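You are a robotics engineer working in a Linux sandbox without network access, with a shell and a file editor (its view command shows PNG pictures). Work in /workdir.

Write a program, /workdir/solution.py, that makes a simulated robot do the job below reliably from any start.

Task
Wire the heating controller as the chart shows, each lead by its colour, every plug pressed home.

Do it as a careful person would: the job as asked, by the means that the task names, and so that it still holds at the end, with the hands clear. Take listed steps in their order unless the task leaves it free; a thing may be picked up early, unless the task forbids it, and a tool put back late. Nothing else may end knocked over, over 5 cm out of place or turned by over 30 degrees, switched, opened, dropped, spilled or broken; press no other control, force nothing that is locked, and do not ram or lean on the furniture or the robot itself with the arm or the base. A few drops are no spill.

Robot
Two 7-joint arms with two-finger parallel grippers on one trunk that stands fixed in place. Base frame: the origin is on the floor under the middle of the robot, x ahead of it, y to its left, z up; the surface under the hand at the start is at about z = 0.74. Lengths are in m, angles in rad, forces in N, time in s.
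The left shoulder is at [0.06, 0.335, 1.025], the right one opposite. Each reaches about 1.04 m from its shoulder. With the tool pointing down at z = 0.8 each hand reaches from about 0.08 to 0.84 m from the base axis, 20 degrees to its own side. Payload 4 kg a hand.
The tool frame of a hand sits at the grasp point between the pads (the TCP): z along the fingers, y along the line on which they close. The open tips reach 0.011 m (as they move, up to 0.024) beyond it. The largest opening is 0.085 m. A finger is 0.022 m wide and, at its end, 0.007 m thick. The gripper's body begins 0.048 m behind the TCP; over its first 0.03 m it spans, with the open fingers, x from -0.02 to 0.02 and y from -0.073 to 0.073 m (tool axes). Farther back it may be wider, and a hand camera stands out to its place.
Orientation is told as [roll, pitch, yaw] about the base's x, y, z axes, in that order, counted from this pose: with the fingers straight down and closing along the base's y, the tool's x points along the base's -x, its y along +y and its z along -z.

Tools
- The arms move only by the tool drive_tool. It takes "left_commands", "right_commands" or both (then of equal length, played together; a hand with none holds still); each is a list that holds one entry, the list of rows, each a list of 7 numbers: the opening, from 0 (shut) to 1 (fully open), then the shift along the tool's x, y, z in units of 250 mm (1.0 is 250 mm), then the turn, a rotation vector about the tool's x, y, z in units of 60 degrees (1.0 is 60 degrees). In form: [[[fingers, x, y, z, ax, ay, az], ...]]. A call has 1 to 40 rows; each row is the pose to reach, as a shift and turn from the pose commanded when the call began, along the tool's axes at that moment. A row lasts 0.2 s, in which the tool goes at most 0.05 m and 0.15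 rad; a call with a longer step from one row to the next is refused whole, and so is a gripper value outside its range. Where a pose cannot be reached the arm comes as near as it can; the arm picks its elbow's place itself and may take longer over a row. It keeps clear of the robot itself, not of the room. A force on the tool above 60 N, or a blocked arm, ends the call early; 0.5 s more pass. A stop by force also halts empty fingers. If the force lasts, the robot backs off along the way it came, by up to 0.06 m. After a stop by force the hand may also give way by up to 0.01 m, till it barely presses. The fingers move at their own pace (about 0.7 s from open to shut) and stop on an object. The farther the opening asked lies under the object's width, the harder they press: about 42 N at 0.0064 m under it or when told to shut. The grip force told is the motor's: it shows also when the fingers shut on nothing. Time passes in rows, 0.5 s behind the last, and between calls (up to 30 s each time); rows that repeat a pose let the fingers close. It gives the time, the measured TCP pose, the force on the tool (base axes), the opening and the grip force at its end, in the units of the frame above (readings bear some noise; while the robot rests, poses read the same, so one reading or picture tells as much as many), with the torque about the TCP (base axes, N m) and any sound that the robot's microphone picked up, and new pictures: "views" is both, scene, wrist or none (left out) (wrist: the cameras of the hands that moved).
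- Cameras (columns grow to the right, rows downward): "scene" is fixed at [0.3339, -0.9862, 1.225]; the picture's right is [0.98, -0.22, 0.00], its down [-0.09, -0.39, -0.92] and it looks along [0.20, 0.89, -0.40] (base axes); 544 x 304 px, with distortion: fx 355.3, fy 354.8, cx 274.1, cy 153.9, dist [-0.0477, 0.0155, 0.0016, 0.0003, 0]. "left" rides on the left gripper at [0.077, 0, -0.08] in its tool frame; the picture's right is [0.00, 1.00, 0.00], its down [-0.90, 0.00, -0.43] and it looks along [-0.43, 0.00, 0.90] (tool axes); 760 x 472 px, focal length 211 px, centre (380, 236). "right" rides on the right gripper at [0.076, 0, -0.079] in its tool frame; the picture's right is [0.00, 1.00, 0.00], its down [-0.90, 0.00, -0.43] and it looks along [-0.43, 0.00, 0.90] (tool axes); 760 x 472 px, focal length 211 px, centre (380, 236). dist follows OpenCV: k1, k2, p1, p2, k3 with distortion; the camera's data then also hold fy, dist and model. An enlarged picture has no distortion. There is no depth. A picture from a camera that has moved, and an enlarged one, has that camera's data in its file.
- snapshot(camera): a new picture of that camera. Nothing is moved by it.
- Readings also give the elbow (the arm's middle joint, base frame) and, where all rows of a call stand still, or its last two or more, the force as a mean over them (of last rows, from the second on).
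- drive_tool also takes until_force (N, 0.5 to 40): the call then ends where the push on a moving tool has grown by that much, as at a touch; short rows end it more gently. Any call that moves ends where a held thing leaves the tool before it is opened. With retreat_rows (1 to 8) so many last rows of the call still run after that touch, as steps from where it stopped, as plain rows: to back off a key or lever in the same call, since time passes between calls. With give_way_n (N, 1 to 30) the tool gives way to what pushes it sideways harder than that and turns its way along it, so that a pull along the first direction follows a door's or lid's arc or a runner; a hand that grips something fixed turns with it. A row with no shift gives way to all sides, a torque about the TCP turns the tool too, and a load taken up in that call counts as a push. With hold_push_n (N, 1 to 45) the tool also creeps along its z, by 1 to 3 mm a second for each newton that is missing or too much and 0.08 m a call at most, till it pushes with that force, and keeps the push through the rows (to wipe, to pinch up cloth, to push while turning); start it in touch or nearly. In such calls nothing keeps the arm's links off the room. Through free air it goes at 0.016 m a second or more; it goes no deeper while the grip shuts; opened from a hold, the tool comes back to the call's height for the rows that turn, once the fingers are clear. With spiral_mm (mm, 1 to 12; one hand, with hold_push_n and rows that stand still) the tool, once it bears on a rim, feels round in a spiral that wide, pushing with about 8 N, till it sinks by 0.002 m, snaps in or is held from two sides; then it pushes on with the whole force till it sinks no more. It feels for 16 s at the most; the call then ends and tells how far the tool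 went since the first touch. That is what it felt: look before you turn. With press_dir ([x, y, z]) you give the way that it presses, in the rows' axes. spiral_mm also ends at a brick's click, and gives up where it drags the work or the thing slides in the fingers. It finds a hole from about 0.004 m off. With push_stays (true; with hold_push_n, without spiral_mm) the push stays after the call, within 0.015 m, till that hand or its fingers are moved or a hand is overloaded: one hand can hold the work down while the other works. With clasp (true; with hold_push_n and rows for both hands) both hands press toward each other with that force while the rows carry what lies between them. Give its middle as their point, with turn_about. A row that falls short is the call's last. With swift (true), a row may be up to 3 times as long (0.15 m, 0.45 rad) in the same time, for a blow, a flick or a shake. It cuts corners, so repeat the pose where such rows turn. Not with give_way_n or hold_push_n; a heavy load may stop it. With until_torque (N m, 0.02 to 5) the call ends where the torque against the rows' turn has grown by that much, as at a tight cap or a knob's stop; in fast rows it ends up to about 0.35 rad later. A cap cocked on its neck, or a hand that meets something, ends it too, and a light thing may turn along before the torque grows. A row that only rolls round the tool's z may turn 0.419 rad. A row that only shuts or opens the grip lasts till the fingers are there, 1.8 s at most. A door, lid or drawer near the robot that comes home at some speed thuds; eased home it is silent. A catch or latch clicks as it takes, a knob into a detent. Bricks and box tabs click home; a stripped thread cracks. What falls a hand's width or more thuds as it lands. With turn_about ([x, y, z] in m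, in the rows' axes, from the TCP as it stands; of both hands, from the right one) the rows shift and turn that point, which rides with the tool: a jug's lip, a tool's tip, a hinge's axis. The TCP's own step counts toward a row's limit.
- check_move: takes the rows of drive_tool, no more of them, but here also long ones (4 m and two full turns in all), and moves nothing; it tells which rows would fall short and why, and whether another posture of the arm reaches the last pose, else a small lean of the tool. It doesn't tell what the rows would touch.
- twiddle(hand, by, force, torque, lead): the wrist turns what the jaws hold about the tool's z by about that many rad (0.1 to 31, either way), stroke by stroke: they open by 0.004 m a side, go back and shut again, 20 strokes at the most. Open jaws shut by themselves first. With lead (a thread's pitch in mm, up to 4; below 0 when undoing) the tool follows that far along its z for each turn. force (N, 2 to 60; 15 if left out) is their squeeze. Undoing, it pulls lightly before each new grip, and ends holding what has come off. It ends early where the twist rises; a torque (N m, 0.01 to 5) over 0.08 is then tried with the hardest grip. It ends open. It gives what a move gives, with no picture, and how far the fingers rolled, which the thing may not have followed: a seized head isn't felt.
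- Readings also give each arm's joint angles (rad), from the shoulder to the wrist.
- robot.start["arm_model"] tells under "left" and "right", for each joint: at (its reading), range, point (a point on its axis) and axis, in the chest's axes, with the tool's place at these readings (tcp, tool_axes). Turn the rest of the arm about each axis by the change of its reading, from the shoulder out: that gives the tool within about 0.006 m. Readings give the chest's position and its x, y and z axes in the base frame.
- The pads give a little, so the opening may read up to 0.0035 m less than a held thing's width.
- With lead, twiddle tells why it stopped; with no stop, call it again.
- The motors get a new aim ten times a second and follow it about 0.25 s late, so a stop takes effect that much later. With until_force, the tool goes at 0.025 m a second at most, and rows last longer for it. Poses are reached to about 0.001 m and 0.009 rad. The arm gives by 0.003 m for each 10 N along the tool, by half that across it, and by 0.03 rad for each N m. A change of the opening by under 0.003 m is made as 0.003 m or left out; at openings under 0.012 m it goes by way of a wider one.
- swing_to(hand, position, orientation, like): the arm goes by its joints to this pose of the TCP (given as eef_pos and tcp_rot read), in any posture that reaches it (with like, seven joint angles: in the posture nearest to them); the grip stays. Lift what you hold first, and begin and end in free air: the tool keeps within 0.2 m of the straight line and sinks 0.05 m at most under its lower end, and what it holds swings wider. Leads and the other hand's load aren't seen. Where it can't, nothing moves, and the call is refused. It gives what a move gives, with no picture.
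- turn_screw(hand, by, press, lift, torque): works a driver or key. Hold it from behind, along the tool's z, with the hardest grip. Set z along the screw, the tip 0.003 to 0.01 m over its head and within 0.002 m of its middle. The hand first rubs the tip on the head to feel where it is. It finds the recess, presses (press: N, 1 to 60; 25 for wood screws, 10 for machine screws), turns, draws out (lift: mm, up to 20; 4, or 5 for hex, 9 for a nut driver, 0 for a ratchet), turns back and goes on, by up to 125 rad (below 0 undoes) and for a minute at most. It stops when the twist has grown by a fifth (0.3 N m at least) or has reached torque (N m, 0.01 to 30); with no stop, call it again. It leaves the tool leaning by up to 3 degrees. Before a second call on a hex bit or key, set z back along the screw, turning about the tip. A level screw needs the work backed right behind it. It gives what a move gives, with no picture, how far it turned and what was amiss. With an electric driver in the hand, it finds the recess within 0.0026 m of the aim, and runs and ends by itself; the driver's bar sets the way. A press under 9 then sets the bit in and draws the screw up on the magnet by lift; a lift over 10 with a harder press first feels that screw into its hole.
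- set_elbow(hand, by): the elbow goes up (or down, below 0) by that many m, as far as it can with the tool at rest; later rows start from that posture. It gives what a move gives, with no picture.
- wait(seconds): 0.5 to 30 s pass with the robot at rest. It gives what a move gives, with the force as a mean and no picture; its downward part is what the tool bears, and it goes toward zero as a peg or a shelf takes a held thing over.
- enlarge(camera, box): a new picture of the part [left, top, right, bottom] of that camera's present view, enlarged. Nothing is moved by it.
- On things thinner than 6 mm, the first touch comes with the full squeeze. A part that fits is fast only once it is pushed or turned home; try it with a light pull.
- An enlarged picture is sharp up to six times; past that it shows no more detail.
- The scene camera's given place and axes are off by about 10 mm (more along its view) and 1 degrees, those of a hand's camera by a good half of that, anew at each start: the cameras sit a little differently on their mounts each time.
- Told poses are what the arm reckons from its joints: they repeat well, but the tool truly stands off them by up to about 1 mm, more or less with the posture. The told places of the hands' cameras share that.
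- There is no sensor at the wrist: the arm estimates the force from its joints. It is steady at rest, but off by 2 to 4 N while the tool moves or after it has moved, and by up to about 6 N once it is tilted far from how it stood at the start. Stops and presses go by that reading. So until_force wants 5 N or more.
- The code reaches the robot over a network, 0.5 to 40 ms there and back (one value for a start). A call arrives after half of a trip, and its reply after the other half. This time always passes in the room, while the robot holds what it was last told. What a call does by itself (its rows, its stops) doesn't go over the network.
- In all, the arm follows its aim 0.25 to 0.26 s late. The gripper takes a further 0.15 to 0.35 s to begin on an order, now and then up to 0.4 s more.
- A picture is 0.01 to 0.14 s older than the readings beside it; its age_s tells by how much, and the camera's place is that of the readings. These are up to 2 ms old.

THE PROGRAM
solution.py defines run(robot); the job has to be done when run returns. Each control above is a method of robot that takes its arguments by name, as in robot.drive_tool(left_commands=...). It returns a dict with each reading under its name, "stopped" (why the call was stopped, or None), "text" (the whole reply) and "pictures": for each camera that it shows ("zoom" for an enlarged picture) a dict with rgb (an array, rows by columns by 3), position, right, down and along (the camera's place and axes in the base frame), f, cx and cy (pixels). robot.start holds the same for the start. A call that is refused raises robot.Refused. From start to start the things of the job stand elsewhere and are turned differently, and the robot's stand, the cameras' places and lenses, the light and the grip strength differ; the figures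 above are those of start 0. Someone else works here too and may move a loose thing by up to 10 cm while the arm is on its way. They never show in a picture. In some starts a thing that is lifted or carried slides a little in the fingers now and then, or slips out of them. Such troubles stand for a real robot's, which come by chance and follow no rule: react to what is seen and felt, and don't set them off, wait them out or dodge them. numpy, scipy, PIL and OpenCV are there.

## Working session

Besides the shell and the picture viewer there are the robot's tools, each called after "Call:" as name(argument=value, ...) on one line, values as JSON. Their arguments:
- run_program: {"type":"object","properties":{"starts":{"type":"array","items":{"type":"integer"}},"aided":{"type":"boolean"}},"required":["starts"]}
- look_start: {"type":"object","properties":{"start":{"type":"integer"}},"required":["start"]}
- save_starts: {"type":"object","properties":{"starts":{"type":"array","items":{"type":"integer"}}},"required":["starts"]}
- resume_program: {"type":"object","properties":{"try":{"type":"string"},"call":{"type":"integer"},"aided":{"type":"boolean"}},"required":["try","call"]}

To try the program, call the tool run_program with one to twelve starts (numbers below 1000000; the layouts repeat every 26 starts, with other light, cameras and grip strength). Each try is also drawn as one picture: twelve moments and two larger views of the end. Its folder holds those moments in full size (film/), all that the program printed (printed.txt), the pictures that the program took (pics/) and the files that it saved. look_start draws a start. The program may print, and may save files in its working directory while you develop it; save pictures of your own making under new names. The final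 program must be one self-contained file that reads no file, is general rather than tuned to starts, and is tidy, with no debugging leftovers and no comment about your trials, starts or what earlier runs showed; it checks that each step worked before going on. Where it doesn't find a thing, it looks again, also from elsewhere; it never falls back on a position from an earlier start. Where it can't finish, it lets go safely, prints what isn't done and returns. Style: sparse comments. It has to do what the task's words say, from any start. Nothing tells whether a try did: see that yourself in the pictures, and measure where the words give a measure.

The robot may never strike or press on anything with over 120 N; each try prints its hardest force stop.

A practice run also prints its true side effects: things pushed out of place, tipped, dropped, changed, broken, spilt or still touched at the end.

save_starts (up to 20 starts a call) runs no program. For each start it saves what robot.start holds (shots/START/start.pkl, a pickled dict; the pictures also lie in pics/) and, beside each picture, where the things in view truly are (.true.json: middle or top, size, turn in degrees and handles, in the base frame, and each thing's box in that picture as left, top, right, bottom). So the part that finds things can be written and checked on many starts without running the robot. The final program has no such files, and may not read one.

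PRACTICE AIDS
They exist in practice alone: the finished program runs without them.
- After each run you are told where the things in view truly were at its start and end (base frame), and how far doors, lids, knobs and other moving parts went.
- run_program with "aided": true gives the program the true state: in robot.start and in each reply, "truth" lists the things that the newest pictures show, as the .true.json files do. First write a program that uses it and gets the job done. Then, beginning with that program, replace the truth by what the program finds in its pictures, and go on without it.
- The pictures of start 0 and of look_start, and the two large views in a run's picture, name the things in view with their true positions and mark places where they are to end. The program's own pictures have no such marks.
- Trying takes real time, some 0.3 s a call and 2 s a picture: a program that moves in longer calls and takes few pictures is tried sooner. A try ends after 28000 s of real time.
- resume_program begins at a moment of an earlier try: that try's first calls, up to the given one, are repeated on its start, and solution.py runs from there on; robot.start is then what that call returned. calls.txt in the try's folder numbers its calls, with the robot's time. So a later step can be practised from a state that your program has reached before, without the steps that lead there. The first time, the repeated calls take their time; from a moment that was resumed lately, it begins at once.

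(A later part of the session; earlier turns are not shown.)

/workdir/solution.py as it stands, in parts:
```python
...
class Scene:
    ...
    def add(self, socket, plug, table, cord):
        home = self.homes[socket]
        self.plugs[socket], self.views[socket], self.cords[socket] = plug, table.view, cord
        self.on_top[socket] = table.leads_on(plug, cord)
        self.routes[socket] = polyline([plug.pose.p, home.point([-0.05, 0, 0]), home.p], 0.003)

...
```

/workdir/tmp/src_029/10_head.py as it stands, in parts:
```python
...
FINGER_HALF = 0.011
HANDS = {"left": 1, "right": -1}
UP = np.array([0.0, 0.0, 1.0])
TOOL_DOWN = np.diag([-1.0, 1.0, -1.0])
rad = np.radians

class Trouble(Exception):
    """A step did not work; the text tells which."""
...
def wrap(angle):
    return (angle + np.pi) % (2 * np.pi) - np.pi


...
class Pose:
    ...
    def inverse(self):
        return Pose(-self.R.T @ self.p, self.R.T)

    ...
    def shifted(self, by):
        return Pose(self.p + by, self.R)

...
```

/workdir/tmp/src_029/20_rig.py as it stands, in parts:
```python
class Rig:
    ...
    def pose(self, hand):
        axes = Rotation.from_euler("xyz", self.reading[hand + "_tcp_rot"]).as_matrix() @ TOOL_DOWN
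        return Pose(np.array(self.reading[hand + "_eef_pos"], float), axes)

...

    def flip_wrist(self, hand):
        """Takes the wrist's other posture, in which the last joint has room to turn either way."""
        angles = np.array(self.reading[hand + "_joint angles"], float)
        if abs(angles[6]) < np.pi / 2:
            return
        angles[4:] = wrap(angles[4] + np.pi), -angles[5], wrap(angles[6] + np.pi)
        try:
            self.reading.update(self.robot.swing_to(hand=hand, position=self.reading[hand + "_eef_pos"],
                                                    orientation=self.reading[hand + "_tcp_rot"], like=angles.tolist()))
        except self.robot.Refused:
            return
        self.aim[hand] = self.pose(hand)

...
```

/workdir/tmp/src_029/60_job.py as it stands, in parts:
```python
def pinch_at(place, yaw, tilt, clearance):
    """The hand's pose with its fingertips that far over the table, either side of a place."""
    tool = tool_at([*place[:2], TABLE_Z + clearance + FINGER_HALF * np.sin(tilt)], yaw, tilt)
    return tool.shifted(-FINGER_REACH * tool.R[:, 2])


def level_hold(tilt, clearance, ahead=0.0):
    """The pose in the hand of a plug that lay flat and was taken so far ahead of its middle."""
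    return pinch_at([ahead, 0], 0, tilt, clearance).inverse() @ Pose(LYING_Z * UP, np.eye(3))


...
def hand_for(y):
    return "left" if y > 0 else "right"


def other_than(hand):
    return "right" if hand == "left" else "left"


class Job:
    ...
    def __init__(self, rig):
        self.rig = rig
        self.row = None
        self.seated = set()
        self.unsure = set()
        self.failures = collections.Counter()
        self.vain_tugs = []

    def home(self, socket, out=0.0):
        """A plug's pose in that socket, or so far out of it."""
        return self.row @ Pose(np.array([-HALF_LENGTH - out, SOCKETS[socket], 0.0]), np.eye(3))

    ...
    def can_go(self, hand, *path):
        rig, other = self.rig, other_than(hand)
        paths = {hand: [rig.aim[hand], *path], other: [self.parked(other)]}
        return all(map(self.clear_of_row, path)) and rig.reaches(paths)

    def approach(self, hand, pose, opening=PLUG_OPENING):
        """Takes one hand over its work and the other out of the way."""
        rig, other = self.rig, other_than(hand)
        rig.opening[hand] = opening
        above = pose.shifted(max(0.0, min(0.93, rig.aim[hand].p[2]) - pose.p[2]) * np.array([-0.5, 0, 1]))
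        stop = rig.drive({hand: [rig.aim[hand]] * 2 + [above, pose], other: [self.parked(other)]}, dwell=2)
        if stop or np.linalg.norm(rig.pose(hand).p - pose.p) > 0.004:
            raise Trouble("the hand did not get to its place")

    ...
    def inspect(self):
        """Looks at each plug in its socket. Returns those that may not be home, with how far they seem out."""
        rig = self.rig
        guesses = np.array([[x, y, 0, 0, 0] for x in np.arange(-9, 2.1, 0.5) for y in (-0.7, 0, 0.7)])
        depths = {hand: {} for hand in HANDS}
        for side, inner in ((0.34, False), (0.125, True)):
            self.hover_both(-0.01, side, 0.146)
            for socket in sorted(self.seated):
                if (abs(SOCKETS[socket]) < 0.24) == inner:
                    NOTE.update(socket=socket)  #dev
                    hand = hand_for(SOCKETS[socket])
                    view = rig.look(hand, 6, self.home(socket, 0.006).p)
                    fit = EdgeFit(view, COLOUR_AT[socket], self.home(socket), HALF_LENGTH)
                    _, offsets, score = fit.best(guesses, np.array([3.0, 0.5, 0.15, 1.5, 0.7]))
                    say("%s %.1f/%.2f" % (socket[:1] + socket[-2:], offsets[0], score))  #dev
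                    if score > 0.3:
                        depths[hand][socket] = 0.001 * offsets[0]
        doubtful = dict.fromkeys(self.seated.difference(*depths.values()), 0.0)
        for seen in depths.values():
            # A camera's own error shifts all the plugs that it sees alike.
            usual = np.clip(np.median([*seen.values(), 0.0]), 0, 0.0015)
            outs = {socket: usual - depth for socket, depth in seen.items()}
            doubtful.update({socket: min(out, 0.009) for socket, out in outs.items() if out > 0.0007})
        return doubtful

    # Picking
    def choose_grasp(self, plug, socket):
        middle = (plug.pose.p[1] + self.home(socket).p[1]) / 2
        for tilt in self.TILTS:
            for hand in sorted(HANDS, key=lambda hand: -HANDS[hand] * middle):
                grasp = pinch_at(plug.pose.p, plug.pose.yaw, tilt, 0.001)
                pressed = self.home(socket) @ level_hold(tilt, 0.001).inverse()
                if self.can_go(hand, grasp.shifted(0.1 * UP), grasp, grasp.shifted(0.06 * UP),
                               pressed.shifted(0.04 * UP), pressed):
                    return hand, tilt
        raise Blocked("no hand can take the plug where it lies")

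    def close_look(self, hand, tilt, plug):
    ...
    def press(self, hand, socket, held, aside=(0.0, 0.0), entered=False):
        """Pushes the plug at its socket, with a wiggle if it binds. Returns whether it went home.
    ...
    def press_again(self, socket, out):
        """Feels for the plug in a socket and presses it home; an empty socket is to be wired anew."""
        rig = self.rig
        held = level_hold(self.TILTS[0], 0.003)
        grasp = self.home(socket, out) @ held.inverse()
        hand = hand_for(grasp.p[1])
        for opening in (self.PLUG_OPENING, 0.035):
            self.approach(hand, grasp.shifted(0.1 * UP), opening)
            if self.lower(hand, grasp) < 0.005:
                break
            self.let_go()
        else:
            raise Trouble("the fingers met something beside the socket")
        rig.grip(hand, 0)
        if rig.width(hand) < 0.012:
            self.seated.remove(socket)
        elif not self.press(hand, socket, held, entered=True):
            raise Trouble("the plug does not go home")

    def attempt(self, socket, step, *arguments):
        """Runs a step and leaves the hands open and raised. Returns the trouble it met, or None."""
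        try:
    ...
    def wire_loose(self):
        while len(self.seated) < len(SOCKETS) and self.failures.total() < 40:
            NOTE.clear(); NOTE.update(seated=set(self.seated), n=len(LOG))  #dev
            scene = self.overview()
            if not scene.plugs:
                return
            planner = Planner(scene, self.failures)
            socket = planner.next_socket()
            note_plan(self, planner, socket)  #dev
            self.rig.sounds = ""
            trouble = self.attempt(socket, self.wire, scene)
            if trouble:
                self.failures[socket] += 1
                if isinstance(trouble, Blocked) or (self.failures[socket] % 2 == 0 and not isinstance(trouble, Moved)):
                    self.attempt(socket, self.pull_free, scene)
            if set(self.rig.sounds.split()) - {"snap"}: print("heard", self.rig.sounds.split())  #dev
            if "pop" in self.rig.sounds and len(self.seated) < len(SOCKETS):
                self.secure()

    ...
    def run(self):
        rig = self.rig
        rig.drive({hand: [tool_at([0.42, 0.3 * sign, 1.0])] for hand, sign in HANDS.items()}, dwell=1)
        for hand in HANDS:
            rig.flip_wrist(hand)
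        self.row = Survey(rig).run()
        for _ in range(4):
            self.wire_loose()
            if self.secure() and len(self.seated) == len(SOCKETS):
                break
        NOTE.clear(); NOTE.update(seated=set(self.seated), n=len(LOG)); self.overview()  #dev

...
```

Call:
run_program(starts=[0,17,18,5605,700030,700007], aided=true)

```text
start 0: the program ran to its end; ended at 24 s after 3 calls; force stops 0; side effects: none; picture: runs/035_start0/film.png
truly, at the start (base frame, m): red lead middle [0.4, 0.135, 0.743]; red lead plug middle [0.534, 0.108, 0.747], turned -119.0 degrees; red lead plug middle [0.496, 0.038, 0.747], turned -119.0 degrees; blue lead middle [0.393, 0.259, 0.743]; blue lead plug middle [0.53, 0.264, 0.747], turned -105.0 degrees; blue lead plug middle [0.51, 0.187, 0.747], turned -105.0 degrees; yellow lead middle [0.438, -0.127, 0.743]; yellow lead plug middle [0.521, -0.017, 0.747], turned -54.0 degrees; yellow lead plug middle [0.568, -0.082, 0.747], turned -54.0 degrees; green lead middle [0.477, -0.408, 0.745]; green lead plug middle [0.599, -0.349, 0.747], turned -82.0 degrees; green lead plug middle [0.61, -0.428, 0.747], turned -82.0 degrees; white lead middle [0.49, -0.238, 0.743]; white lead plug middle [0.6, -0.155, 0.747], turned -70.0 degrees; white lead plug middle [0.627, -0.23, 0.747], turned -70.0 degrees; black lead middle [0.356, -0.373, 0.742]
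truly, at the end (base frame, m): red lead middle [0.4, 0.135, 0.743]; red lead plug middle [0.534, 0.108, 0.747], turned -119.0 degrees; red lead plug middle [0.496, 0.038, 0.747], turned -119.0 degrees; blue lead middle [0.393, 0.259, 0.743]; blue lead plug middle [0.53, 0.264, 0.747], turned -105.0 degrees; blue lead plug middle [0.51, 0.187, 0.747], turned -105.0 degrees; yellow lead middle [0.438, -0.127, 0.743]; yellow lead plug middle [0.521, -0.017, 0.747], turned -54.0 degrees; yellow lead plug middle [0.568, -0.082, 0.747], turned -54.0 degrees; green lead middle [0.477, -0.408, 0.745]; green lead plug middle [0.599, -0.349, 0.747], turned -82.0 degrees; green lead plug middle [0.61, -0.428, 0.747], turned -82.0 degrees; white lead middle [0.49, -0.238, 0.743]; white lead plug middle [0.6, -0.155, 0.747], turned -70.0 degrees; white lead plug middle [0.627, -0.23, 0.747], turned -70.0 degrees; black lead middle [0.356, -0.373, 0.742]
left [-0.5, 0.2, -0.7, 1.8, 0.2, 1.2, 2.9] [-0.8, 0.4, -1.3, 1.8, -2.7, -1.2, -0.6] 11 None
right [-0.9, 0.5, -1.4, 1.8, 0.5, 1.3, 2.5] [-0.8, 0.4, -1.3, 1.8, -2.7, -1.2, -0.6] 11 None

start 17: the program ran to its end; ended at 25 s after 3 calls; force stops 0; side effects: none; picture: runs/035_start17/film.png
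truly, at the start (base frame, m): red lead middle [0.394, 0.204, 0.743]; red lead plug middle [0.505, 0.283, 0.747], turned -72.0 degrees; red lead plug middle [0.531, 0.207, 0.747], turned -75.0 degrees; blue lead middle [0.473, 0.437, 0.743]; blue lead plug middle [0.61, 0.44, 0.747], turned -106.0 degrees; blue lead plug middle [0.588, 0.363, 0.747], turned -106.0 degrees; yellow lead middle [0.501, 0.205, 0.744]; yellow lead plug middle [0.633, 0.243, 0.747], turned -91.0 degrees; yellow lead plug middle [0.632, 0.163, 0.747], turned -91.0 degrees; green lead middle [0.458, -0.178, 0.743]; green lead plug middle [0.584, -0.124, 0.747], turned -84.0 degrees; green lead plug middle [0.593, -0.203, 0.747], turned -84.0 degrees; white lead middle [0.477, 0.099, 0.743]; white lead plug middle [0.616, 0.114, 0.747], turned -101.0 degrees; white lead plug middle [0.596, 0.036, 0.747], turned -104.0 degrees; black lead middle [0.332, -0.346, 0.741]
truly, at the end (base frame, m): red lead middle [0.394, 0.204, 0.743]; red lead plug middle [0.505, 0.283, 0.747], turned -72.0 degrees; red lead plug middle [0.531, 0.207, 0.747], turned -75.0 degrees; blue lead middle [0.473, 0.437, 0.743]; blue lead plug middle [0.61, 0.44, 0.747], turned -106.0 degrees; blue lead plug middle [0.588, 0.363, 0.747], turned -106.0 degrees; yellow lead middle [0.501, 0.205, 0.744]; yellow lead plug middle [0.633, 0.243, 0.747], turned -91.0 degrees; yellow lead plug middle [0.632, 0.163, 0.747], turned -91.0 degrees; green lead middle [0.458, -0.178, 0.743]; green lead plug middle [0.584, -0.124, 0.747], turned -84.0 degrees; green lead plug middle [0.593, -0.203, 0.747], turned -84.0 degrees; white lead middle [0.477, 0.099, 0.743]; white lead plug middle [0.616, 0.114, 0.747], turned -101.0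 degrees; white lead plug middle [0.596, 0.036, 0.747], turned -104.0 degrees; black lead middle [0.332, -0.346, 0.741]
left [1.1, 0.3, 1.3, 1.8, -0.4, 1.2, -2.8] [-0.8, 0.4, -1.3, 1.8, -2.7, -1.2, -0.6] 12 None
right [-0.2, 0.2, -0.3, 1.8, 0.1, 1.1, 3.0] [-0.8, 0.4, -1.3, 1.8, -2.7, -1.2, -0.5] 12 None

start 18: the program ran to its end; ended at 24 s after 3 calls; force stops 0; side effects: none; picture: runs/035_start18/film.png
truly, at the start (base frame, m): red lead middle [0.41, 0.072, 0.743]; red lead plug middle [0.54, 0.116, 0.747], turned -89.0 degrees; red lead plug middle [0.542, 0.036, 0.747], turned -89.0 degrees; blue lead middle [0.346, 0.288, 0.743]; blue lead plug middle [0.483, 0.275, 0.747], turned -112.0 degrees; blue lead plug middle [0.452, 0.201, 0.747], turned -112.0 degrees; yellow lead middle [0.376, -0.177, 0.744]; yellow lead plug middle [0.511, -0.148, 0.747], turned -95.0 degrees; yellow lead plug middle [0.504, -0.228, 0.747], turned -95.0 degrees; green lead middle [0.413, -0.392, 0.743]; green lead plug middle [0.534, -0.32, 0.747], turned -74.0 degrees; green lead plug middle [0.547, -0.399, 0.747], turned -78.0 degrees; white lead middle [0.449, -0.213, 0.743]; white lead plug middle [0.581, -0.177, 0.747], turned -91.0 degrees; white lead plug middle [0.58, -0.257, 0.747], turned -91.0 degrees; black lead middle [0.351, -0.516, 0.743]
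truly, at the end (base frame, m): red lead middle [0.41, 0.072, 0.743]; red lead plug middle [0.54, 0.116, 0.747], turned -89.0 degrees; red lead plug middle [0.542, 0.036, 0.747], turned -89.0 degrees; blue lead middle [0.346, 0.288, 0.743]; blue lead plug middle [0.483, 0.275, 0.747], turned -112.0 degrees; blue lead plug middle [0.452, 0.201, 0.747], turned -112.0 degrees; yellow lead middle [0.376, -0.177, 0.744]; yellow lead plug middle [0.511, -0.148, 0.747], turned -95.0 degrees; yellow lead plug middle [0.504, -0.228, 0.747], turned -95.0 degrees; green lead middle [0.413, -0.392, 0.743]; green lead plug middle [0.534, -0.32, 0.747], turned -74.0 degrees; green lead plug middle [0.547, -0.399, 0.747], turned -78.0 degrees; white lead middle [0.449, -0.213, 0.743]; white lead plug middle [0.581, -0.177, 0.747], turned -91.0 degrees; white lead plug middle [0.58, -0.257, 0.747], turned -91.0 degrees; black lead middle [0.351, -0.516, 0.743]
left [-0.1, 0.2, -0.2, 1.8, 0.0, 1.1, 3.0] [-0.8, 0.4, -1.3, 1.8, -2.7, -1.2, -0.5] 11 None
right [1.1, 0.4, 1.4, 1.8, -0.4, 1.3, -2.7] [-0.8, 0.4, -1.3, 1.8, -2.7, -1.2, -0.6] 11 None

start 5605: the program ran to its end; ended at 27 s after 3 calls; force stops 0; side effects: none; picture: runs/035_start5605/film.png
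truly, at the start (base frame, m): red lead middle [0.423, 0.215, 0.743]; red lead plug middle [0.539, 0.288, 0.747], turned -75.0 degrees; red lead plug middle [0.56, 0.21, 0.747], turned -75.0 degrees; blue lead middle [0.509, 0.486, 0.743]; blue lead plug middle [0.647, 0.482, 0.747], turned -109.0 degrees; blue lead plug middle [0.621, 0.406, 0.747], turned -109.0 degrees; yellow lead middle [0.533, 0.195, 0.743]; yellow lead plug middle [0.661, 0.244, 0.747], turned -86.0 degrees; yellow lead plug middle [0.666, 0.164, 0.747], turned -86.0 degrees; green lead middle [0.548, -0.237, 0.743]; green lead plug middle [0.632, -0.128, 0.747], turned -61.0 degrees; green lead plug middle [0.671, -0.199, 0.747], turned -61.0 degrees; white lead middle [0.471, 0.053, 0.743]; white lead plug middle [0.606, 0.031, 0.747], turned -116.0 degrees; white lead plug middle [0.571, -0.041, 0.747], turned -116.0 degrees; black lead middle [0.467, -0.271, 0.743]
truly, at the end (base frame, m): red lead middle [0.423, 0.215, 0.743]; red lead plug middle [0.539, 0.288, 0.747], turned -75.0 degrees; red lead plug middle [0.56, 0.21, 0.747], turned -75.0 degrees; blue lead middle [0.509, 0.486, 0.743]; blue lead plug middle [0.647, 0.482, 0.747], turned -109.0 degrees; blue lead plug middle [0.621, 0.406, 0.747], turned -109.0 degrees; yellow lead middle [0.533, 0.195, 0.743]; yellow lead plug middle [0.661, 0.244, 0.747], turned -86.0 degrees; yellow lead plug middle [0.666, 0.164, 0.747], turned -86.0 degrees; green lead middle [0.548, -0.237, 0.743]; green lead plug middle [0.632, -0.128, 0.747], turned -61.0 degrees; green lead plug middle [0.671, -0.199, 0.747], turned -61.0 degrees; white lead middle [0.471, 0.053, 0.743]; white lead plug middle [0.606, 0.031, 0.747], turned -116.0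 degrees; white lead plug middle [0.571, -0.041, 0.747], turned -116.0 degrees; black lead middle [0.467, -0.271, 0.743]
left [2.2, -0.8, 1.4, 1.8, 0.7, 1.5, 2.2] [-0.8, 0.4, -1.3, 1.8, -2.7, -1.2, -0.6] 13 None
right [-0.5, 0.2, -0.7, 1.8, 0.2, 1.2, 2.9] [-0.8, 0.4, -1.3, 1.8, -2.7, -1.2, -0.6] 12 None

start 700030: the program ran to its end; ended at 26 s after 3 calls; force stops 0; side effects: none; picture: runs/035_start700030/film.png
truly, at the start (base frame, m): red lead middle [0.53, 0.283, 0.743]; red lead plug middle [0.653, 0.343, 0.747], turned -81.0 degrees; red lead plug middle [0.665, 0.263, 0.747], turned -81.0 degrees; blue lead middle [0.421, 0.47, 0.743]; blue lead plug middle [0.558, 0.465, 0.747], turned -109.0 degrees; blue lead plug middle [0.532, 0.389, 0.747], turned -109.0 degrees; yellow lead middle [0.476, 0.173, 0.743]; yellow lead plug middle [0.611, 0.148, 0.747], turned -117.0 degrees; yellow lead plug middle [0.574, 0.077, 0.747], turned -117.0 degrees; green lead middle [0.491, -0.071, 0.743]; green lead plug middle [0.618, -0.124, 0.747], turned -129.0 degrees; green lead plug middle [0.567, -0.186, 0.747], turned -129.0 degrees; white lead middle [0.511, 0.047, 0.743]; white lead plug middle [0.65, 0.018, 0.747], turned -126.0 degrees; white lead plug middle [0.602, -0.046, 0.747], turned -126.0 degrees; black lead middle [0.42, -0.278, 0.743]
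truly, at the end (base frame, m): red lead middle [0.53, 0.283, 0.743]; red lead plug middle [0.653, 0.343, 0.747], turned -81.0 degrees; red lead plug middle [0.665, 0.263, 0.747], turned -81.0 degrees; blue lead middle [0.421, 0.47, 0.743]; blue lead plug middle [0.558, 0.465, 0.747], turned -109.0 degrees; blue lead plug middle [0.532, 0.389, 0.747], turned -109.0 degrees; yellow lead middle [0.476, 0.173, 0.743]; yellow lead plug middle [0.611, 0.148, 0.747], turned -117.0 degrees; yellow lead plug middle [0.574, 0.077, 0.747], turned -117.0 degrees; green lead middle [0.491, -0.071, 0.743]; green lead plug middle [0.618, -0.124, 0.747], turned -129.0 degrees; green lead plug middle [0.567, -0.186, 0.747], turned -129.0 degrees; white lead middle [0.511, 0.047, 0.743]; white lead plug middle [0.65, 0.018, 0.747], turned -126.0 degrees; white lead plug middle [0.602, -0.046, 0.747], turned -126.0 degrees; black lead middle [0.42, -0.278, 0.743]
left [2.2, -0.8, 1.3, 1.8, 0.8, 1.6, 2.1] [-0.8, 0.4, -1.3, 1.8, -2.7, -1.2, -0.6] 12 None
right [-0.4, 0.2, -0.6, 1.8, 0.1, 1.2, 2.9] [-0.8, 0.4, -1.3, 1.8, -2.7, -1.2, -0.6] 12 None

start 700007: the program ran to its end; ended at 25 s after 3 calls; force stops 0; side effects: none; picture: runs/035_start700007/film.png
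truly, at the start (base frame, m): red lead middle [0.401, 0.23, 0.744]; red lead plug middle [0.534, 0.246, 0.747], turned -99.0 degrees; red lead plug middle [0.524, 0.167, 0.747], turned -100.0 degrees; blue lead middle [0.38, 0.317, 0.744]; blue lead plug middle [0.499, 0.402, 0.747], turned -70.0 degrees; blue lead plug middle [0.51, 0.314, 0.748], turned -67.0 degrees; yellow lead middle [0.456, 0.025, 0.744]; yellow lead plug middle [0.572, 0.101, 0.747], turned -73.0 degrees; yellow lead plug middle [0.591, 0.026, 0.747], turned -74.0 degrees; green lead middle [0.372, -0.073, 0.743]; green lead plug middle [0.51, -0.073, 0.747], turned -108.0 degrees; green lead plug middle [0.486, -0.149, 0.747], turned -107.0 degrees; white lead middle [0.481, -0.054, 0.744]; white lead plug middle [0.617, -0.077, 0.747], turned -112.0 degrees; white lead plug middle [0.58, -0.147, 0.747], turned -117.0 degrees; black lead middle [0.484, -0.323, 0.743]
truly, at the end (base frame, m): red lead middle [0.401, 0.23, 0.744]; red lead plug middle [0.534, 0.246, 0.747], turned -99.0 degrees; red lead plug middle [0.524, 0.167, 0.747], turned -100.0 degrees; blue lead middle [0.38, 0.317, 0.744]; blue lead plug middle [0.499, 0.402, 0.747], turned -70.0 degrees; blue lead plug middle [0.51, 0.314, 0.748], turned -67.0 degrees; yellow lead middle [0.456, 0.025, 0.744]; yellow lead plug middle [0.572, 0.101, 0.747], turned -73.0 degrees; yellow lead plug middle [0.591, 0.026, 0.747], turned -74.0 degrees; green lead middle [0.372, -0.073, 0.743]; green lead plug middle [0.51, -0.073, 0.747], turned -108.0 degrees; green lead plug middle [0.486, -0.149, 0.747], turned -107.0 degrees; white lead middle [0.481, -0.054, 0.744]; white lead plug middle [0.617, -0.077, 0.747], turned -112.0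 degrees; white lead plug middle [0.58, -0.147, 0.747], turned -117.0 degrees; black lead middle [0.484, -0.323, 0.743]
left [-0.1, 0.2, -0.2, 1.8, 0.0, 1.1, 3.0] [-0.8, 0.4, -1.3, 1.8, -2.7, -1.2, -0.6] 11 None
right [-0.2, 0.2, -0.3, 1.8, 0.1, 1.1, 3.0] [-0.8, 0.4, -1.3, 1.8, -2.7, -1.2, -0.6] 12 None
```

```bash
cd /workdir; python - <<'EOF'
import re
def sub(path, old, new):
    s=open(path).read(); assert s.count(old)==1,(path,old,s.count(old)); open(path,'w').write(s.replace(old,new))
sub('src/20_rig.py','''    def flip_wrist(self, hand):
        """Takes the wrist's other posture, in which the last joint has room to turn either way."""
        angles = np.array(self.reading[hand + "_joint angles"], float)
        if abs(angles[6]) < np.pi / 2:
            return
        angles[4:] = wrap(angles[4] + np.pi), -angles[5], wrap(angles[6] + np.pi)
        try:
            self.reading.update(self.robot.swing_to(hand=hand, position=self.reading[hand + "_eef_pos"],
                                                    orientation=self.reading[hand + "_tcp_rot"], like=angles.tolist()))
''','''    def take_posture(self, hand):
        """Swings the arm into the posture for the work, if it can; the hand comes back to where it is."""
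        try:
            self.reading.update(self.robot.swing_to(hand=hand, position=self.reading[hand + "_eef_pos"],
                                                    orientation=self.reading[hand + "_tcp_rot"], like=WORK_POSTURE))
''')
sub('src/10_head.py','''HANDS = {"left": 1, "right": -1}
''','''HANDS = {"left": 1, "right": -1}
# Joint angles with the elbow up and out, and room for the first and the last joint to turn either way.
WORK_POSTURE = [-0.8, 0.4, -1.3, 1.8, -2.7, -1.2, -0.6]
''')
J='src/60_job.py'
sub(J,'rig.flip_wrist(hand)','rig.take_posture(hand)')
sub(J,'''        self.unsure = set()
''','''        self.unsure = set()
        self.felt_home = set()
''')
sub(J,'''            doubtful.update({socket: min(out, 0.009) for socket, out in outs.items() if out > 0.0007})
''','''            doubtful.update({socket: min(out, 0.009) for socket, out in outs.items()
                             if out > (0.0015 if socket in self.felt_home else 0.0007)})
''')
sub(J,'''        hand = hand_for(grasp.p[1])
        for opening in''','''        hand = self.hand_to_go(grasp.p[1], grasp.shifted(0.1 * UP), grasp)
        if not hand:
            raise Trouble("no hand reaches the socket")
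        for opening in''')
sub(J,'''            self.seated.remove(socket)
        elif not self.press(hand, socket, held, entered=True):
            raise Trouble("the plug does not go home")
''','''            self.seated.remove(socket)
        elif self.press(hand, socket, held, entered=True):
            self.felt_home.add(socket)
        else:
            raise Trouble("the plug does not go home")
''')
sub(J,'''            self.rig.sounds = ""
''','''            self.rig.sounds = ""
            self.felt_home.clear()
''')
sub(J,'''    def approach(self, hand, pose, opening=PLUG_OPENING):
''','''    def hand_to_go(self, y, *path):
        """A hand that can go through these poses, by choice the one on the side of y, or None."""
        near = hand_for(y)
        return next((hand for hand in (near, other_than(near)) if self.can_go(hand, *path)), None)

    def approach(self, hand, pose, opening=PLUG_OPENING):
''')
sub(J,'''            for hand in sorted(HANDS, key=lambda hand: -HANDS[hand] * middle):
                grasp = pinch_at(plug.pose.p, plug.pose.yaw, tilt, 0.001)
                pressed = self.home(socket) @ level_hold(tilt, 0.001).inverse()
                if self.can_go(hand, grasp.shifted(0.1 * UP), grasp, grasp.shifted(0.06 * UP),
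                               pressed.shifted(0.04 * UP), pressed):
                    return hand, tilt
''','''            grasp = pinch_at(plug.pose.p, plug.pose.yaw, tilt, 0.001)
            pressed = self.home(socket) @ level_hold(tilt, 0.001).inverse()
            hand = self.hand_to_go(middle, grasp.shifted(0.1 * UP), grasp, grasp.shifted(0.06 * UP),
                                   pressed.shifted(0.04 * UP), pressed)
            if hand:
                return hand, tilt
''')
EOF
dev/build.sh final; diff tmp/solution_029.py solution.py; awk 'length>120' solution.py; dev/build.sh; cat tmp/sum.py
```

```text
52a53,54
> # Joint angles with the elbow up and out, and room for the first and the last joint to turn either way.
> WORK_POSTURE = [-0.8, 0.4, -1.3, 1.8, -2.7, -1.2, -0.6]
246,251c248,249
<     def flip_wrist(self, hand):
<         """Takes the wrist's other posture, in which the last joint has room to turn either way."""
<         angles = np.array(self.reading[hand + "_joint angles"], float)
<         if abs(angles[6]) < np.pi / 2:
<             return
<         angles[4:] = wrap(angles[4] + np.pi), -angles[5], wrap(angles[6] + np.pi)
---
>     def take_posture(self, hand):
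>         """Swings the arm into the posture for the work, if it can; the hand comes back to where it is."""
254c252
<                                                     orientation=self.reading[hand + "_tcp_rot"], like=angles.tolist()))
---
>                                                     orientation=self.reading[hand + "_tcp_rot"], like=WORK_POSTURE))
929a928
>         self.felt_home = set()
948a948,952
>     def hand_to_go(self, y, *path):
>         """A hand that can go through these poses, by choice the one on the side of y, or None."""
>         near = hand_for(y)
>         return next((hand for hand in (near, other_than(near)) if self.can_go(hand, *path)), None)
> 
1035c1039,1040
<             doubtful.update({socket: min(out, 0.009) for socket, out in outs.items() if out > 0.0007})
---
>             doubtful.update({socket: min(out, 0.009) for socket, out in outs.items()
>                              if out > (0.0015 if socket in self.felt_home else 0.0007)})
1043,1048c1048,1053
<             for hand in sorted(HANDS, key=lambda hand: -HANDS[hand] * middle):
<                 grasp = pinch_at(plug.pose.p, plug.pose.yaw, tilt, 0.001)
<                 pressed = self.home(socket) @ level_hold(tilt, 0.001).inverse()
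<                 if self.can_go(hand, grasp.shifted(0.1 * UP), grasp, grasp.shifted(0.06 * UP),
<                                pressed.shifted(0.04 * UP), pressed):
<                     return hand, tilt
---
>             grasp = pinch_at(plug.pose.p, plug.pose.yaw, tilt, 0.001)
>             pressed = self.home(socket) @ level_hold(tilt, 0.001).inverse()
>             hand = self.hand_to_go(middle, grasp.shifted(0.1 * UP), grasp, grasp.shifted(0.06 * UP),
>                                    pressed.shifted(0.04 * UP), pressed)
>             if hand:
>                 return hand, tilt
1320c1325,1327
<         hand = hand_for(grasp.p[1])
---
>         hand = self.hand_to_go(grasp.p[1], grasp.shifted(0.1 * UP), grasp)
>         if not hand:
>             raise Trouble("no hand reaches the socket")
1331c1338,1340
<         elif not self.press(hand, socket, held, entered=True):
---
>         elif self.press(hand, socket, held, entered=True):
>             self.felt_home.add(socket)
>         else:
1352a1362
>             self.felt_home.clear()
1372c1382
<             rig.flip_wrist(hand)
---
>             rig.take_posture(hand)
import sys,glob,re
for d in sorted(glob.glob(f'/workdir/runs/{sys.argv[1]}_start*')):
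    t=open(d+'/detail.txt').read(); msgs=re.findall(r'<< (.*?) >>',t)
    short=[]
    for m in msgs:
        m=re.sub(r' plug, [a-z0-9 ]+:','',m)
        for a,b in (('its cord runs under another lead','snag'),('the plug is under a cord','under'),('All twelve plugs are home.','OK'),('no hand can take the plug where it lies','noreach'),('the fingers met something beside the','met'),('the plug slipped out of the fingers','slip'),('another plug lies against it','against'),('it could be taken by its front only, and was laid in the open','front'),('the plug sits too askew in the fingers','askew'),('the plug is not where it was seen','gone'),('the plug is not to be seen','unseen')): m=m.replace(a,b)
        short.append(m)
    s=int(d.split('start')[1]); print(s,s%26,'tugs',t.count(' tug ['),'|','; '.join(short)[:400])
```

Call:
run_program(starts=[5605,5875,700030,17,18,5551,700004,700039], aided=true)

```text
start 5605: the program ran to its end; ended at 546 s after 352 calls; force stops 0; side effects: none; picture: runs/036_start5605/film.png
truly, at the start (base frame, m): red lead middle [0.423, 0.215, 0.743]; red lead plug middle [0.539, 0.288, 0.747], turned -75.0 degrees; red lead plug middle [0.56, 0.21, 0.747], turned -75.0 degrees; blue lead middle [0.509, 0.486, 0.743]; blue lead plug middle [0.647, 0.482, 0.747], turned -109.0 degrees; blue lead plug middle [0.621, 0.406, 0.747], turned -109.0 degrees; yellow lead middle [0.533, 0.195, 0.743]; yellow lead plug middle [0.661, 0.244, 0.747], turned -86.0 degrees; yellow lead plug middle [0.666, 0.164, 0.747], turned -86.0 degrees; green lead middle [0.548, -0.237, 0.743]; green lead plug middle [0.632, -0.128, 0.747], turned -61.0 degrees; green lead plug middle [0.671, -0.199, 0.747], turned -61.0 degrees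; white lead middle [0.471, 0.053, 0.743]; white lead plug middle [0.606, 0.031, 0.747], turned -116.0 degrees; white lead plug middle [0.571, -0.041, 0.747], turned -116.0 degrees; black lead middle [0.467, -0.271, 0.743]
truly, at the end (base frame, m): red lead middle [0.606, 0.289, 0.754]; red lead plug middle [0.711, 0.445, 0.774], turned -90.0 degrees; red lead plug middle [0.711, 0.135, 0.774], turned -90.0 degrees; blue lead middle [0.631, 0.206, 0.767]; blue lead plug middle [0.711, 0.34, 0.774], turned -90.0 degrees; blue lead plug middle [0.711, 0.067, 0.774], turned -90.0 degrees; yellow lead middle [0.591, 0.113, 0.755]; yellow lead plug middle [0.711, 0.235, 0.774], turned -90.0 degrees; yellow lead plug middle [0.711, -0.001, 0.774], turned -90.0 degrees; green lead middle [0.594, -0.027, 0.755]; green lead plug middle [0.711, 0.101, 0.774], turned -90.0 degrees; green lead plug middle [0.711, -0.135, 0.774], turned -90.0 degrees; white lead middle [0.598, -0.1, 0.756]; white lead plug middle [0.711, 0.033, 0.774], turned -90.0 degrees; white lead plug middle [0.711, -0.24, 0.774], turned -90.0 degrees; black lead middle [0.605, -0.19, 0.756]
All twelve plugs are home.

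start 5875: the program ran to its end; ended at 500 s after 326 calls; force stops 0; side effects: none; picture: runs/036_start5875/film.png
truly, at the start (base frame, m): red lead middle [0.384, 0.146, 0.743]; red lead plug middle [0.519, 0.126, 0.747], turned -115.0 degrees; red lead plug middle [0.485, 0.054, 0.747], turned -115.0 degrees; blue lead middle [0.395, 0.306, 0.743]; blue lead plug middle [0.532, 0.302, 0.747], turned -109.0 degrees; blue lead plug middle [0.506, 0.226, 0.747], turned -109.0 degrees; yellow lead middle [0.4, -0.133, 0.743]; yellow lead plug middle [0.517, -0.061, 0.747], turned -75.0 degrees; yellow lead plug middle [0.537, -0.139, 0.747], turned -76.0 degrees; green lead middle [0.329, -0.319, 0.744]; green lead plug middle [0.464, -0.289, 0.748], turned -93.0 degrees; green lead plug middle [0.455, -0.372, 0.747], turned -93.0 degrees; white lead middle [0.409, -0.299, 0.743]; white lead plug middle [0.503, -0.201, 0.747], turned -61.0 degrees; white lead plug middle [0.544, -0.27, 0.747], turned -61.0 degrees; black lead middle [0.305, -0.474, 0.742]
truly, at the end (base frame, m): red lead middle [0.505, 0.09, 0.756]; red lead plug middle [0.611, 0.245, 0.774], turned -90.0 degrees; red lead plug middle [0.611, -0.065, 0.774], turned -90.0 degrees; blue lead middle [0.54, -0.001, 0.761]; blue lead plug middle [0.611, 0.14, 0.774], turned -90.0 degrees; blue lead plug middle [0.611, -0.133, 0.774], turned -90.0 degrees; yellow lead middle [0.491, -0.085, 0.754]; yellow lead plug middle [0.611, 0.035, 0.773], turned -90.0 degrees; yellow lead plug middle [0.611, -0.201, 0.774], turned -90.0 degrees; green lead middle [0.491, -0.223, 0.755]; green lead plug middle [0.611, -0.099, 0.774], turned -90.0 degrees; green lead plug middle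 [0.611, -0.335, 0.774], turned -90.0 degrees; white lead middle [0.497, -0.301, 0.755]; white lead plug middle [0.611, -0.167, 0.774], turned -90.0 degrees; white lead plug middle [0.611, -0.44, 0.774], turned -90.0 degrees; black lead middle [0.505, -0.391, 0.756]
All twelve plugs are home.

start 700030: the program ran to its end; ended at 633 s after 418 calls; force stops 0; side effects: none; picture: runs/036_start700030/film.png
truly, at the start (base frame, m): red lead middle [0.53, 0.283, 0.743]; red lead plug middle [0.653, 0.343, 0.747], turned -81.0 degrees; red lead plug middle [0.665, 0.263, 0.747], turned -81.0 degrees; blue lead middle [0.421, 0.47, 0.743]; blue lead plug middle [0.558, 0.465, 0.747], turned -109.0 degrees; blue lead plug middle [0.532, 0.389, 0.747], turned -109.0 degrees; yellow lead middle [0.476, 0.173, 0.743]; yellow lead plug middle [0.611, 0.148, 0.747], turned -117.0 degrees; yellow lead plug middle [0.574, 0.077, 0.747], turned -117.0 degrees; green lead middle [0.491, -0.071, 0.743]; green lead plug middle [0.618, -0.124, 0.747], turned -129.0 degrees; green lead plug middle [0.567, -0.186, 0.747], turned -129.0 degrees; white lead middle [0.511, 0.047, 0.743]; white lead plug middle [0.65, 0.018, 0.747], turned -126.0 degrees; white lead plug middle [0.602, -0.046, 0.747], turned -126.0 degrees; black lead middle [0.42, -0.278, 0.743]
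truly, at the end (base frame, m): red lead middle [0.606, 0.292, 0.756]; red lead plug middle [0.711, 0.445, 0.774], turned -90.0 degrees; red lead plug middle [0.711, 0.135, 0.774], turned -90.0 degrees; blue lead middle [0.597, 0.206, 0.756]; blue lead plug middle [0.711, 0.34, 0.774], turned -90.0 degrees; blue lead plug middle [0.711, 0.067, 0.774], turned -90.0 degrees; yellow lead middle [0.591, 0.117, 0.754]; yellow lead plug middle [0.711, 0.235, 0.774], turned -90.0 degrees; yellow lead plug middle [0.711, -0.001, 0.774], turned -90.0 degrees; green lead middle [0.594, -0.01, 0.756]; green lead plug middle [0.711, 0.101, 0.774], turned -90.0 degrees; green lead plug middle [0.711, -0.135, 0.774], turned -91.0 degrees; white lead middle [0.597, -0.103, 0.755]; white lead plug middle [0.711, 0.033, 0.774], turned -90.0 degrees; white lead plug middle [0.711, -0.24, 0.774], turned -91.0 degrees; black lead middle [0.605, -0.189, 0.757]
All twelve plugs are home.

start 17: the program ran to its end; ended at 574 s after 348 calls; force stops 0; side effects: none; picture: runs/036_start17/film.png
truly, at the start (base frame, m): red lead middle [0.394, 0.204, 0.743]; red lead plug middle [0.505, 0.283, 0.747], turned -72.0 degrees; red lead plug middle [0.531, 0.207, 0.747], turned -75.0 degrees; blue lead middle [0.473, 0.437, 0.743]; blue lead plug middle [0.61, 0.44, 0.747], turned -106.0 degrees; blue lead plug middle [0.588, 0.363, 0.747], turned -106.0 degrees; yellow lead middle [0.501, 0.205, 0.744]; yellow lead plug middle [0.633, 0.243, 0.747], turned -91.0 degrees; yellow lead plug middle [0.632, 0.163, 0.747], turned -91.0 degrees; green lead middle [0.458, -0.178, 0.743]; green lead plug middle [0.584, -0.124, 0.747], turned -84.0 degrees; green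 lead plug middle [0.593, -0.203, 0.747], turned -84.0 degrees; white lead middle [0.477, 0.099, 0.743]; white lead plug middle [0.616, 0.114, 0.747], turned -101.0 degrees; white lead plug middle [0.596, 0.036, 0.747], turned -104.0 degrees; black lead middle [0.332, -0.346, 0.741]
truly, at the end (base frame, m): red lead middle [0.558, 0.296, 0.755]; red lead plug middle [0.661, 0.445, 0.774], turned -89.0 degrees; red lead plug middle [0.661, 0.135, 0.774], turned -90.0 degrees; blue lead middle [0.547, 0.205, 0.756]; blue lead plug middle [0.661, 0.34, 0.774], turned -90.0 degrees; blue lead plug middle [0.661, 0.067, 0.774], turned -91.0 degrees; yellow lead middle [0.541, 0.117, 0.756]; yellow lead plug middle [0.661, 0.235, 0.774], turned -90.0 degrees; yellow lead plug middle [0.661, -0.001, 0.774], turned -90.0 degrees; green lead middle [0.543, -0.009, 0.756]; green lead plug middle [0.661, 0.101, 0.774], turned -90.0 degrees; green lead plug middle [0.661, -0.135, 0.774], turned -90.0 degrees; white lead middle [0.547, -0.102, 0.755]; white lead plug middle [0.661, 0.033, 0.774], turned -89.0 degrees; white lead plug middle [0.661, -0.24, 0.774], turned -91.0 degrees; black lead middle [0.555, -0.19, 0.757]
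All twelve plugs are home.

start 18: the program ran to its end; ended at 483 s after 316 calls; force stops 0; side effects: none; picture: runs/036_start18/film.png
truly, at the start (base frame, m): red lead middle [0.41, 0.072, 0.743]; red lead plug middle [0.54, 0.116, 0.747], turned -89.0 degrees; red lead plug middle [0.542, 0.036, 0.747], turned -89.0 degrees; blue lead middle [0.346, 0.288, 0.743]; blue lead plug middle [0.483, 0.275, 0.747], turned -112.0 degrees; blue lead plug middle [0.452, 0.201, 0.747], turned -112.0 degrees; yellow lead middle [0.376, -0.177, 0.744]; yellow lead plug middle [0.511, -0.148, 0.747], turned -95.0 degrees; yellow lead plug middle [0.504, -0.228, 0.747], turned -95.0 degrees; green lead middle [0.413, -0.392, 0.743]; green lead plug middle [0.534, -0.32, 0.747], turned -74.0 degrees; green lead plug middle [0.547, -0.399, 0.747], turned -78.0 degrees; white lead middle [0.449, -0.213, 0.743]; white lead plug middle [0.581, -0.177, 0.747], turned -91.0 degrees; white lead plug middle [0.58, -0.257, 0.747], turned -91.0 degrees; black lead middle [0.351, -0.516, 0.743]
truly, at the end (base frame, m): red lead middle [0.506, 0.089, 0.755]; red lead plug middle [0.611, 0.245, 0.774], turned -90.0 degrees; red lead plug middle [0.611, -0.065, 0.774], turned -90.0 degrees; blue lead middle [0.497, 0.004, 0.757]; blue lead plug middle [0.611, 0.14, 0.774], turned -90.0 degrees; blue lead plug middle [0.611, -0.133, 0.774], turned -90.0 degrees; yellow lead middle [0.491, -0.085, 0.754]; yellow lead plug middle [0.611, 0.035, 0.774], turned -90.0 degrees; yellow lead plug middle [0.611, -0.201, 0.774], turned -90.0 degrees; green lead middle [0.491, -0.221, 0.755]; green lead plug middle [0.611, -0.099, 0.774], turned -89.0 degrees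; green lead plug middle [0.611, -0.335, 0.774], turned -90.0 degrees; white lead middle [0.498, -0.3, 0.754]; white lead plug middle [0.611, -0.167, 0.774], turned -90.0 degrees; white lead plug middle [0.611, -0.44, 0.774], turned -90.0 degrees; black lead middle [0.505, -0.39, 0.756]
All twelve plugs are home.

start 5551: the program ran to its end; ended at 595 s after 382 calls; force stops 0; side effects: none; picture: runs/036_start5551/film.png
truly, at the start (base frame, m): red lead middle [0.33, 0.14, 0.743]; red lead plug middle [0.456, 0.193, 0.747], turned -84.0 degrees; red lead plug middle [0.464, 0.114, 0.747], turned -84.0 degrees; blue lead middle [0.407, 0.266, 0.743]; blue lead plug middle [0.509, 0.357, 0.747], turned -65.0 degrees; blue lead plug middle [0.543, 0.285, 0.747], turned -65.0 degrees; yellow lead middle [0.434, 0.074, 0.743]; yellow lead plug middle [0.557, 0.147, 0.747], turned -106.0 degrees; yellow lead plug middle [0.535, 0.071, 0.747], turned -106.0 degrees; green lead middle [0.287, -0.121, 0.741]; green lead plug middle [0.423, -0.136, 0.747], turned -113.0 degrees; green lead plug middle [0.392, -0.209, 0.748], turned -113.0 degrees; white lead middle [0.402, -0.174, 0.743]; white lead plug middle [0.511, -0.092, 0.747], turned -70.0 degrees; white lead plug middle [0.539, -0.167, 0.747], turned -70.0 degrees; black lead middle [0.356, -0.433, 0.743]
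truly, at the end (base frame, m): red lead middle [0.506, 0.189, 0.754]; red lead plug middle [0.611, 0.345, 0.774], turned -90.0 degrees; red lead plug middle [0.611, 0.035, 0.774], turned -90.0 degrees; blue lead middle [0.497, 0.103, 0.756]; blue lead plug middle [0.611, 0.24, 0.774], turned -90.0 degrees; blue lead plug middle [0.611, -0.033, 0.774], turned -91.0 degrees; yellow lead middle [0.513, -0.024, 0.76]; yellow lead plug middle [0.611, 0.135, 0.774], turned -90.0 degrees; yellow lead plug middle [0.611, -0.101, 0.774], turned -90.0 degrees; green lead middle [0.491, -0.116, 0.755]; green lead plug middle [0.611, 0.001, 0.774], turned -90.0 degrees; green lead plug middle [0.611, -0.235, 0.774], turned -90.0 degrees; white lead middle [0.497, -0.202, 0.754]; white lead plug middle [0.611, -0.067, 0.774], turned -90.0 degrees; white lead plug middle [0.611, -0.34, 0.774], turned -90.0 degrees; black lead middle [0.505, -0.29, 0.757]
All twelve plugs are home.

start 700004: the program ran to its end; ended at 551 s after 338 calls; force stops 0; side effects: none; picture: runs/036_start700004/film.png
truly, at the start (base frame, m): red lead middle [0.53, 0.283, 0.743]; red lead plug middle [0.653, 0.343, 0.747], turned -81.0 degrees; red lead plug middle [0.665, 0.263, 0.747], turned -81.0 degrees; blue lead middle [0.421, 0.47, 0.743]; blue lead plug middle [0.558, 0.465, 0.747], turned -109.0 degrees; blue lead plug middle [0.532, 0.389, 0.747], turned -109.0 degrees; yellow lead middle [0.476, 0.173, 0.743]; yellow lead plug middle [0.611, 0.148, 0.747], turned -117.0 degrees; yellow lead plug middle [0.574, 0.077, 0.747], turned -117.0 degrees; green lead middle [0.491, -0.071, 0.743]; green lead plug middle [0.618, -0.124, 0.747], turned -129.0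 degrees; green lead plug middle [0.567, -0.186, 0.747], turned -129.0 degrees; white lead middle [0.511, 0.047, 0.743]; white lead plug middle [0.65, 0.018, 0.747], turned -126.0 degrees; white lead plug middle [0.602, -0.046, 0.747], turned -126.0 degrees; black lead middle [0.42, -0.278, 0.743]
truly, at the end (base frame, m): red lead middle [0.604, 0.29, 0.756]; red lead plug middle [0.711, 0.444, 0.774], turned -88.0 degrees; red lead plug middle [0.711, 0.136, 0.774], turned -93.0 degrees; blue lead middle [0.597, 0.206, 0.757]; blue lead plug middle [0.711, 0.34, 0.774], turned -90.0 degrees; blue lead plug middle [0.71, 0.067, 0.775], turned -90.0 degrees; yellow lead middle [0.591, 0.119, 0.754]; yellow lead plug middle [0.711, 0.235, 0.774], turned -90.0 degrees; yellow lead plug middle [0.711, -0.001, 0.774], turned -90.0 degrees; green lead middle [0.595, -0.012, 0.756]; green lead plug middle [0.711, 0.101, 0.774], turned -90.0 degrees; green lead plug middle [0.71, -0.135, 0.774], turned -92.0 degrees; white lead middle [0.597, -0.108, 0.755]; white lead plug middle [0.711, 0.033, 0.774], turned -90.0 degrees; white lead plug middle [0.711, -0.24, 0.774], turned -91.0 degrees; black lead middle [0.605, -0.19, 0.757]
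All twelve plugs are home.

start 700039: the program ran to its end; ended at 508 s after 318 calls; force stops 0; side effects: none; picture: runs/036_start700039/film.png
truly, at the start (base frame, m): red lead middle [0.423, 0.215, 0.743]; red lead plug middle [0.539, 0.288, 0.747], turned -75.0 degrees; red lead plug middle [0.56, 0.21, 0.747], turned -75.0 degrees; blue lead middle [0.509, 0.486, 0.743]; blue lead plug middle [0.647, 0.482, 0.747], turned -109.0 degrees; blue lead plug middle [0.621, 0.406, 0.747], turned -109.0 degrees; yellow lead middle [0.533, 0.195, 0.743]; yellow lead plug middle [0.661, 0.244, 0.747], turned -86.0 degrees; yellow lead plug middle [0.666, 0.164, 0.747], turned -86.0 degrees; green lead middle [0.548, -0.237, 0.743]; green lead plug middle [0.632, -0.128, 0.747], turned -61.0 degrees; green lead plug middle [0.671, -0.199, 0.747], turned -61.0 degrees; white lead middle [0.471, 0.053, 0.743]; white lead plug middle [0.606, 0.031, 0.747], turned -116.0 degrees; white lead plug middle [0.571, -0.041, 0.747], turned -116.0 degrees; black lead middle [0.467, -0.271, 0.743]
truly, at the end (base frame, m): red lead middle [0.606, 0.29, 0.754]; red lead plug middle [0.711, 0.445, 0.774], turned -90.0 degrees; red lead plug middle [0.711, 0.135, 0.774], turned -90.0 degrees; blue lead middle [0.63, 0.206, 0.766]; blue lead plug middle [0.711, 0.34, 0.774], turned -90.0 degrees; blue lead plug middle [0.711, 0.067, 0.774], turned -90.0 degrees; yellow lead middle [0.591, 0.114, 0.755]; yellow lead plug middle [0.711, 0.235, 0.774], turned -90.0 degrees; yellow lead plug middle [0.711, -0.001, 0.774], turned -90.0 degrees; green lead middle [0.594, -0.027, 0.755]; green lead plug middle [0.711, 0.101, 0.774], turned -90.0 degrees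; green lead plug middle [0.711, -0.135, 0.774], turned -91.0 degrees; white lead middle [0.598, -0.1, 0.756]; white lead plug middle [0.711, 0.033, 0.774], turned -90.0 degrees; white lead plug middle [0.711, -0.24, 0.774], turned -90.0 degrees; black lead middle [0.605, -0.19, 0.756]
All twelve plugs are home.
```

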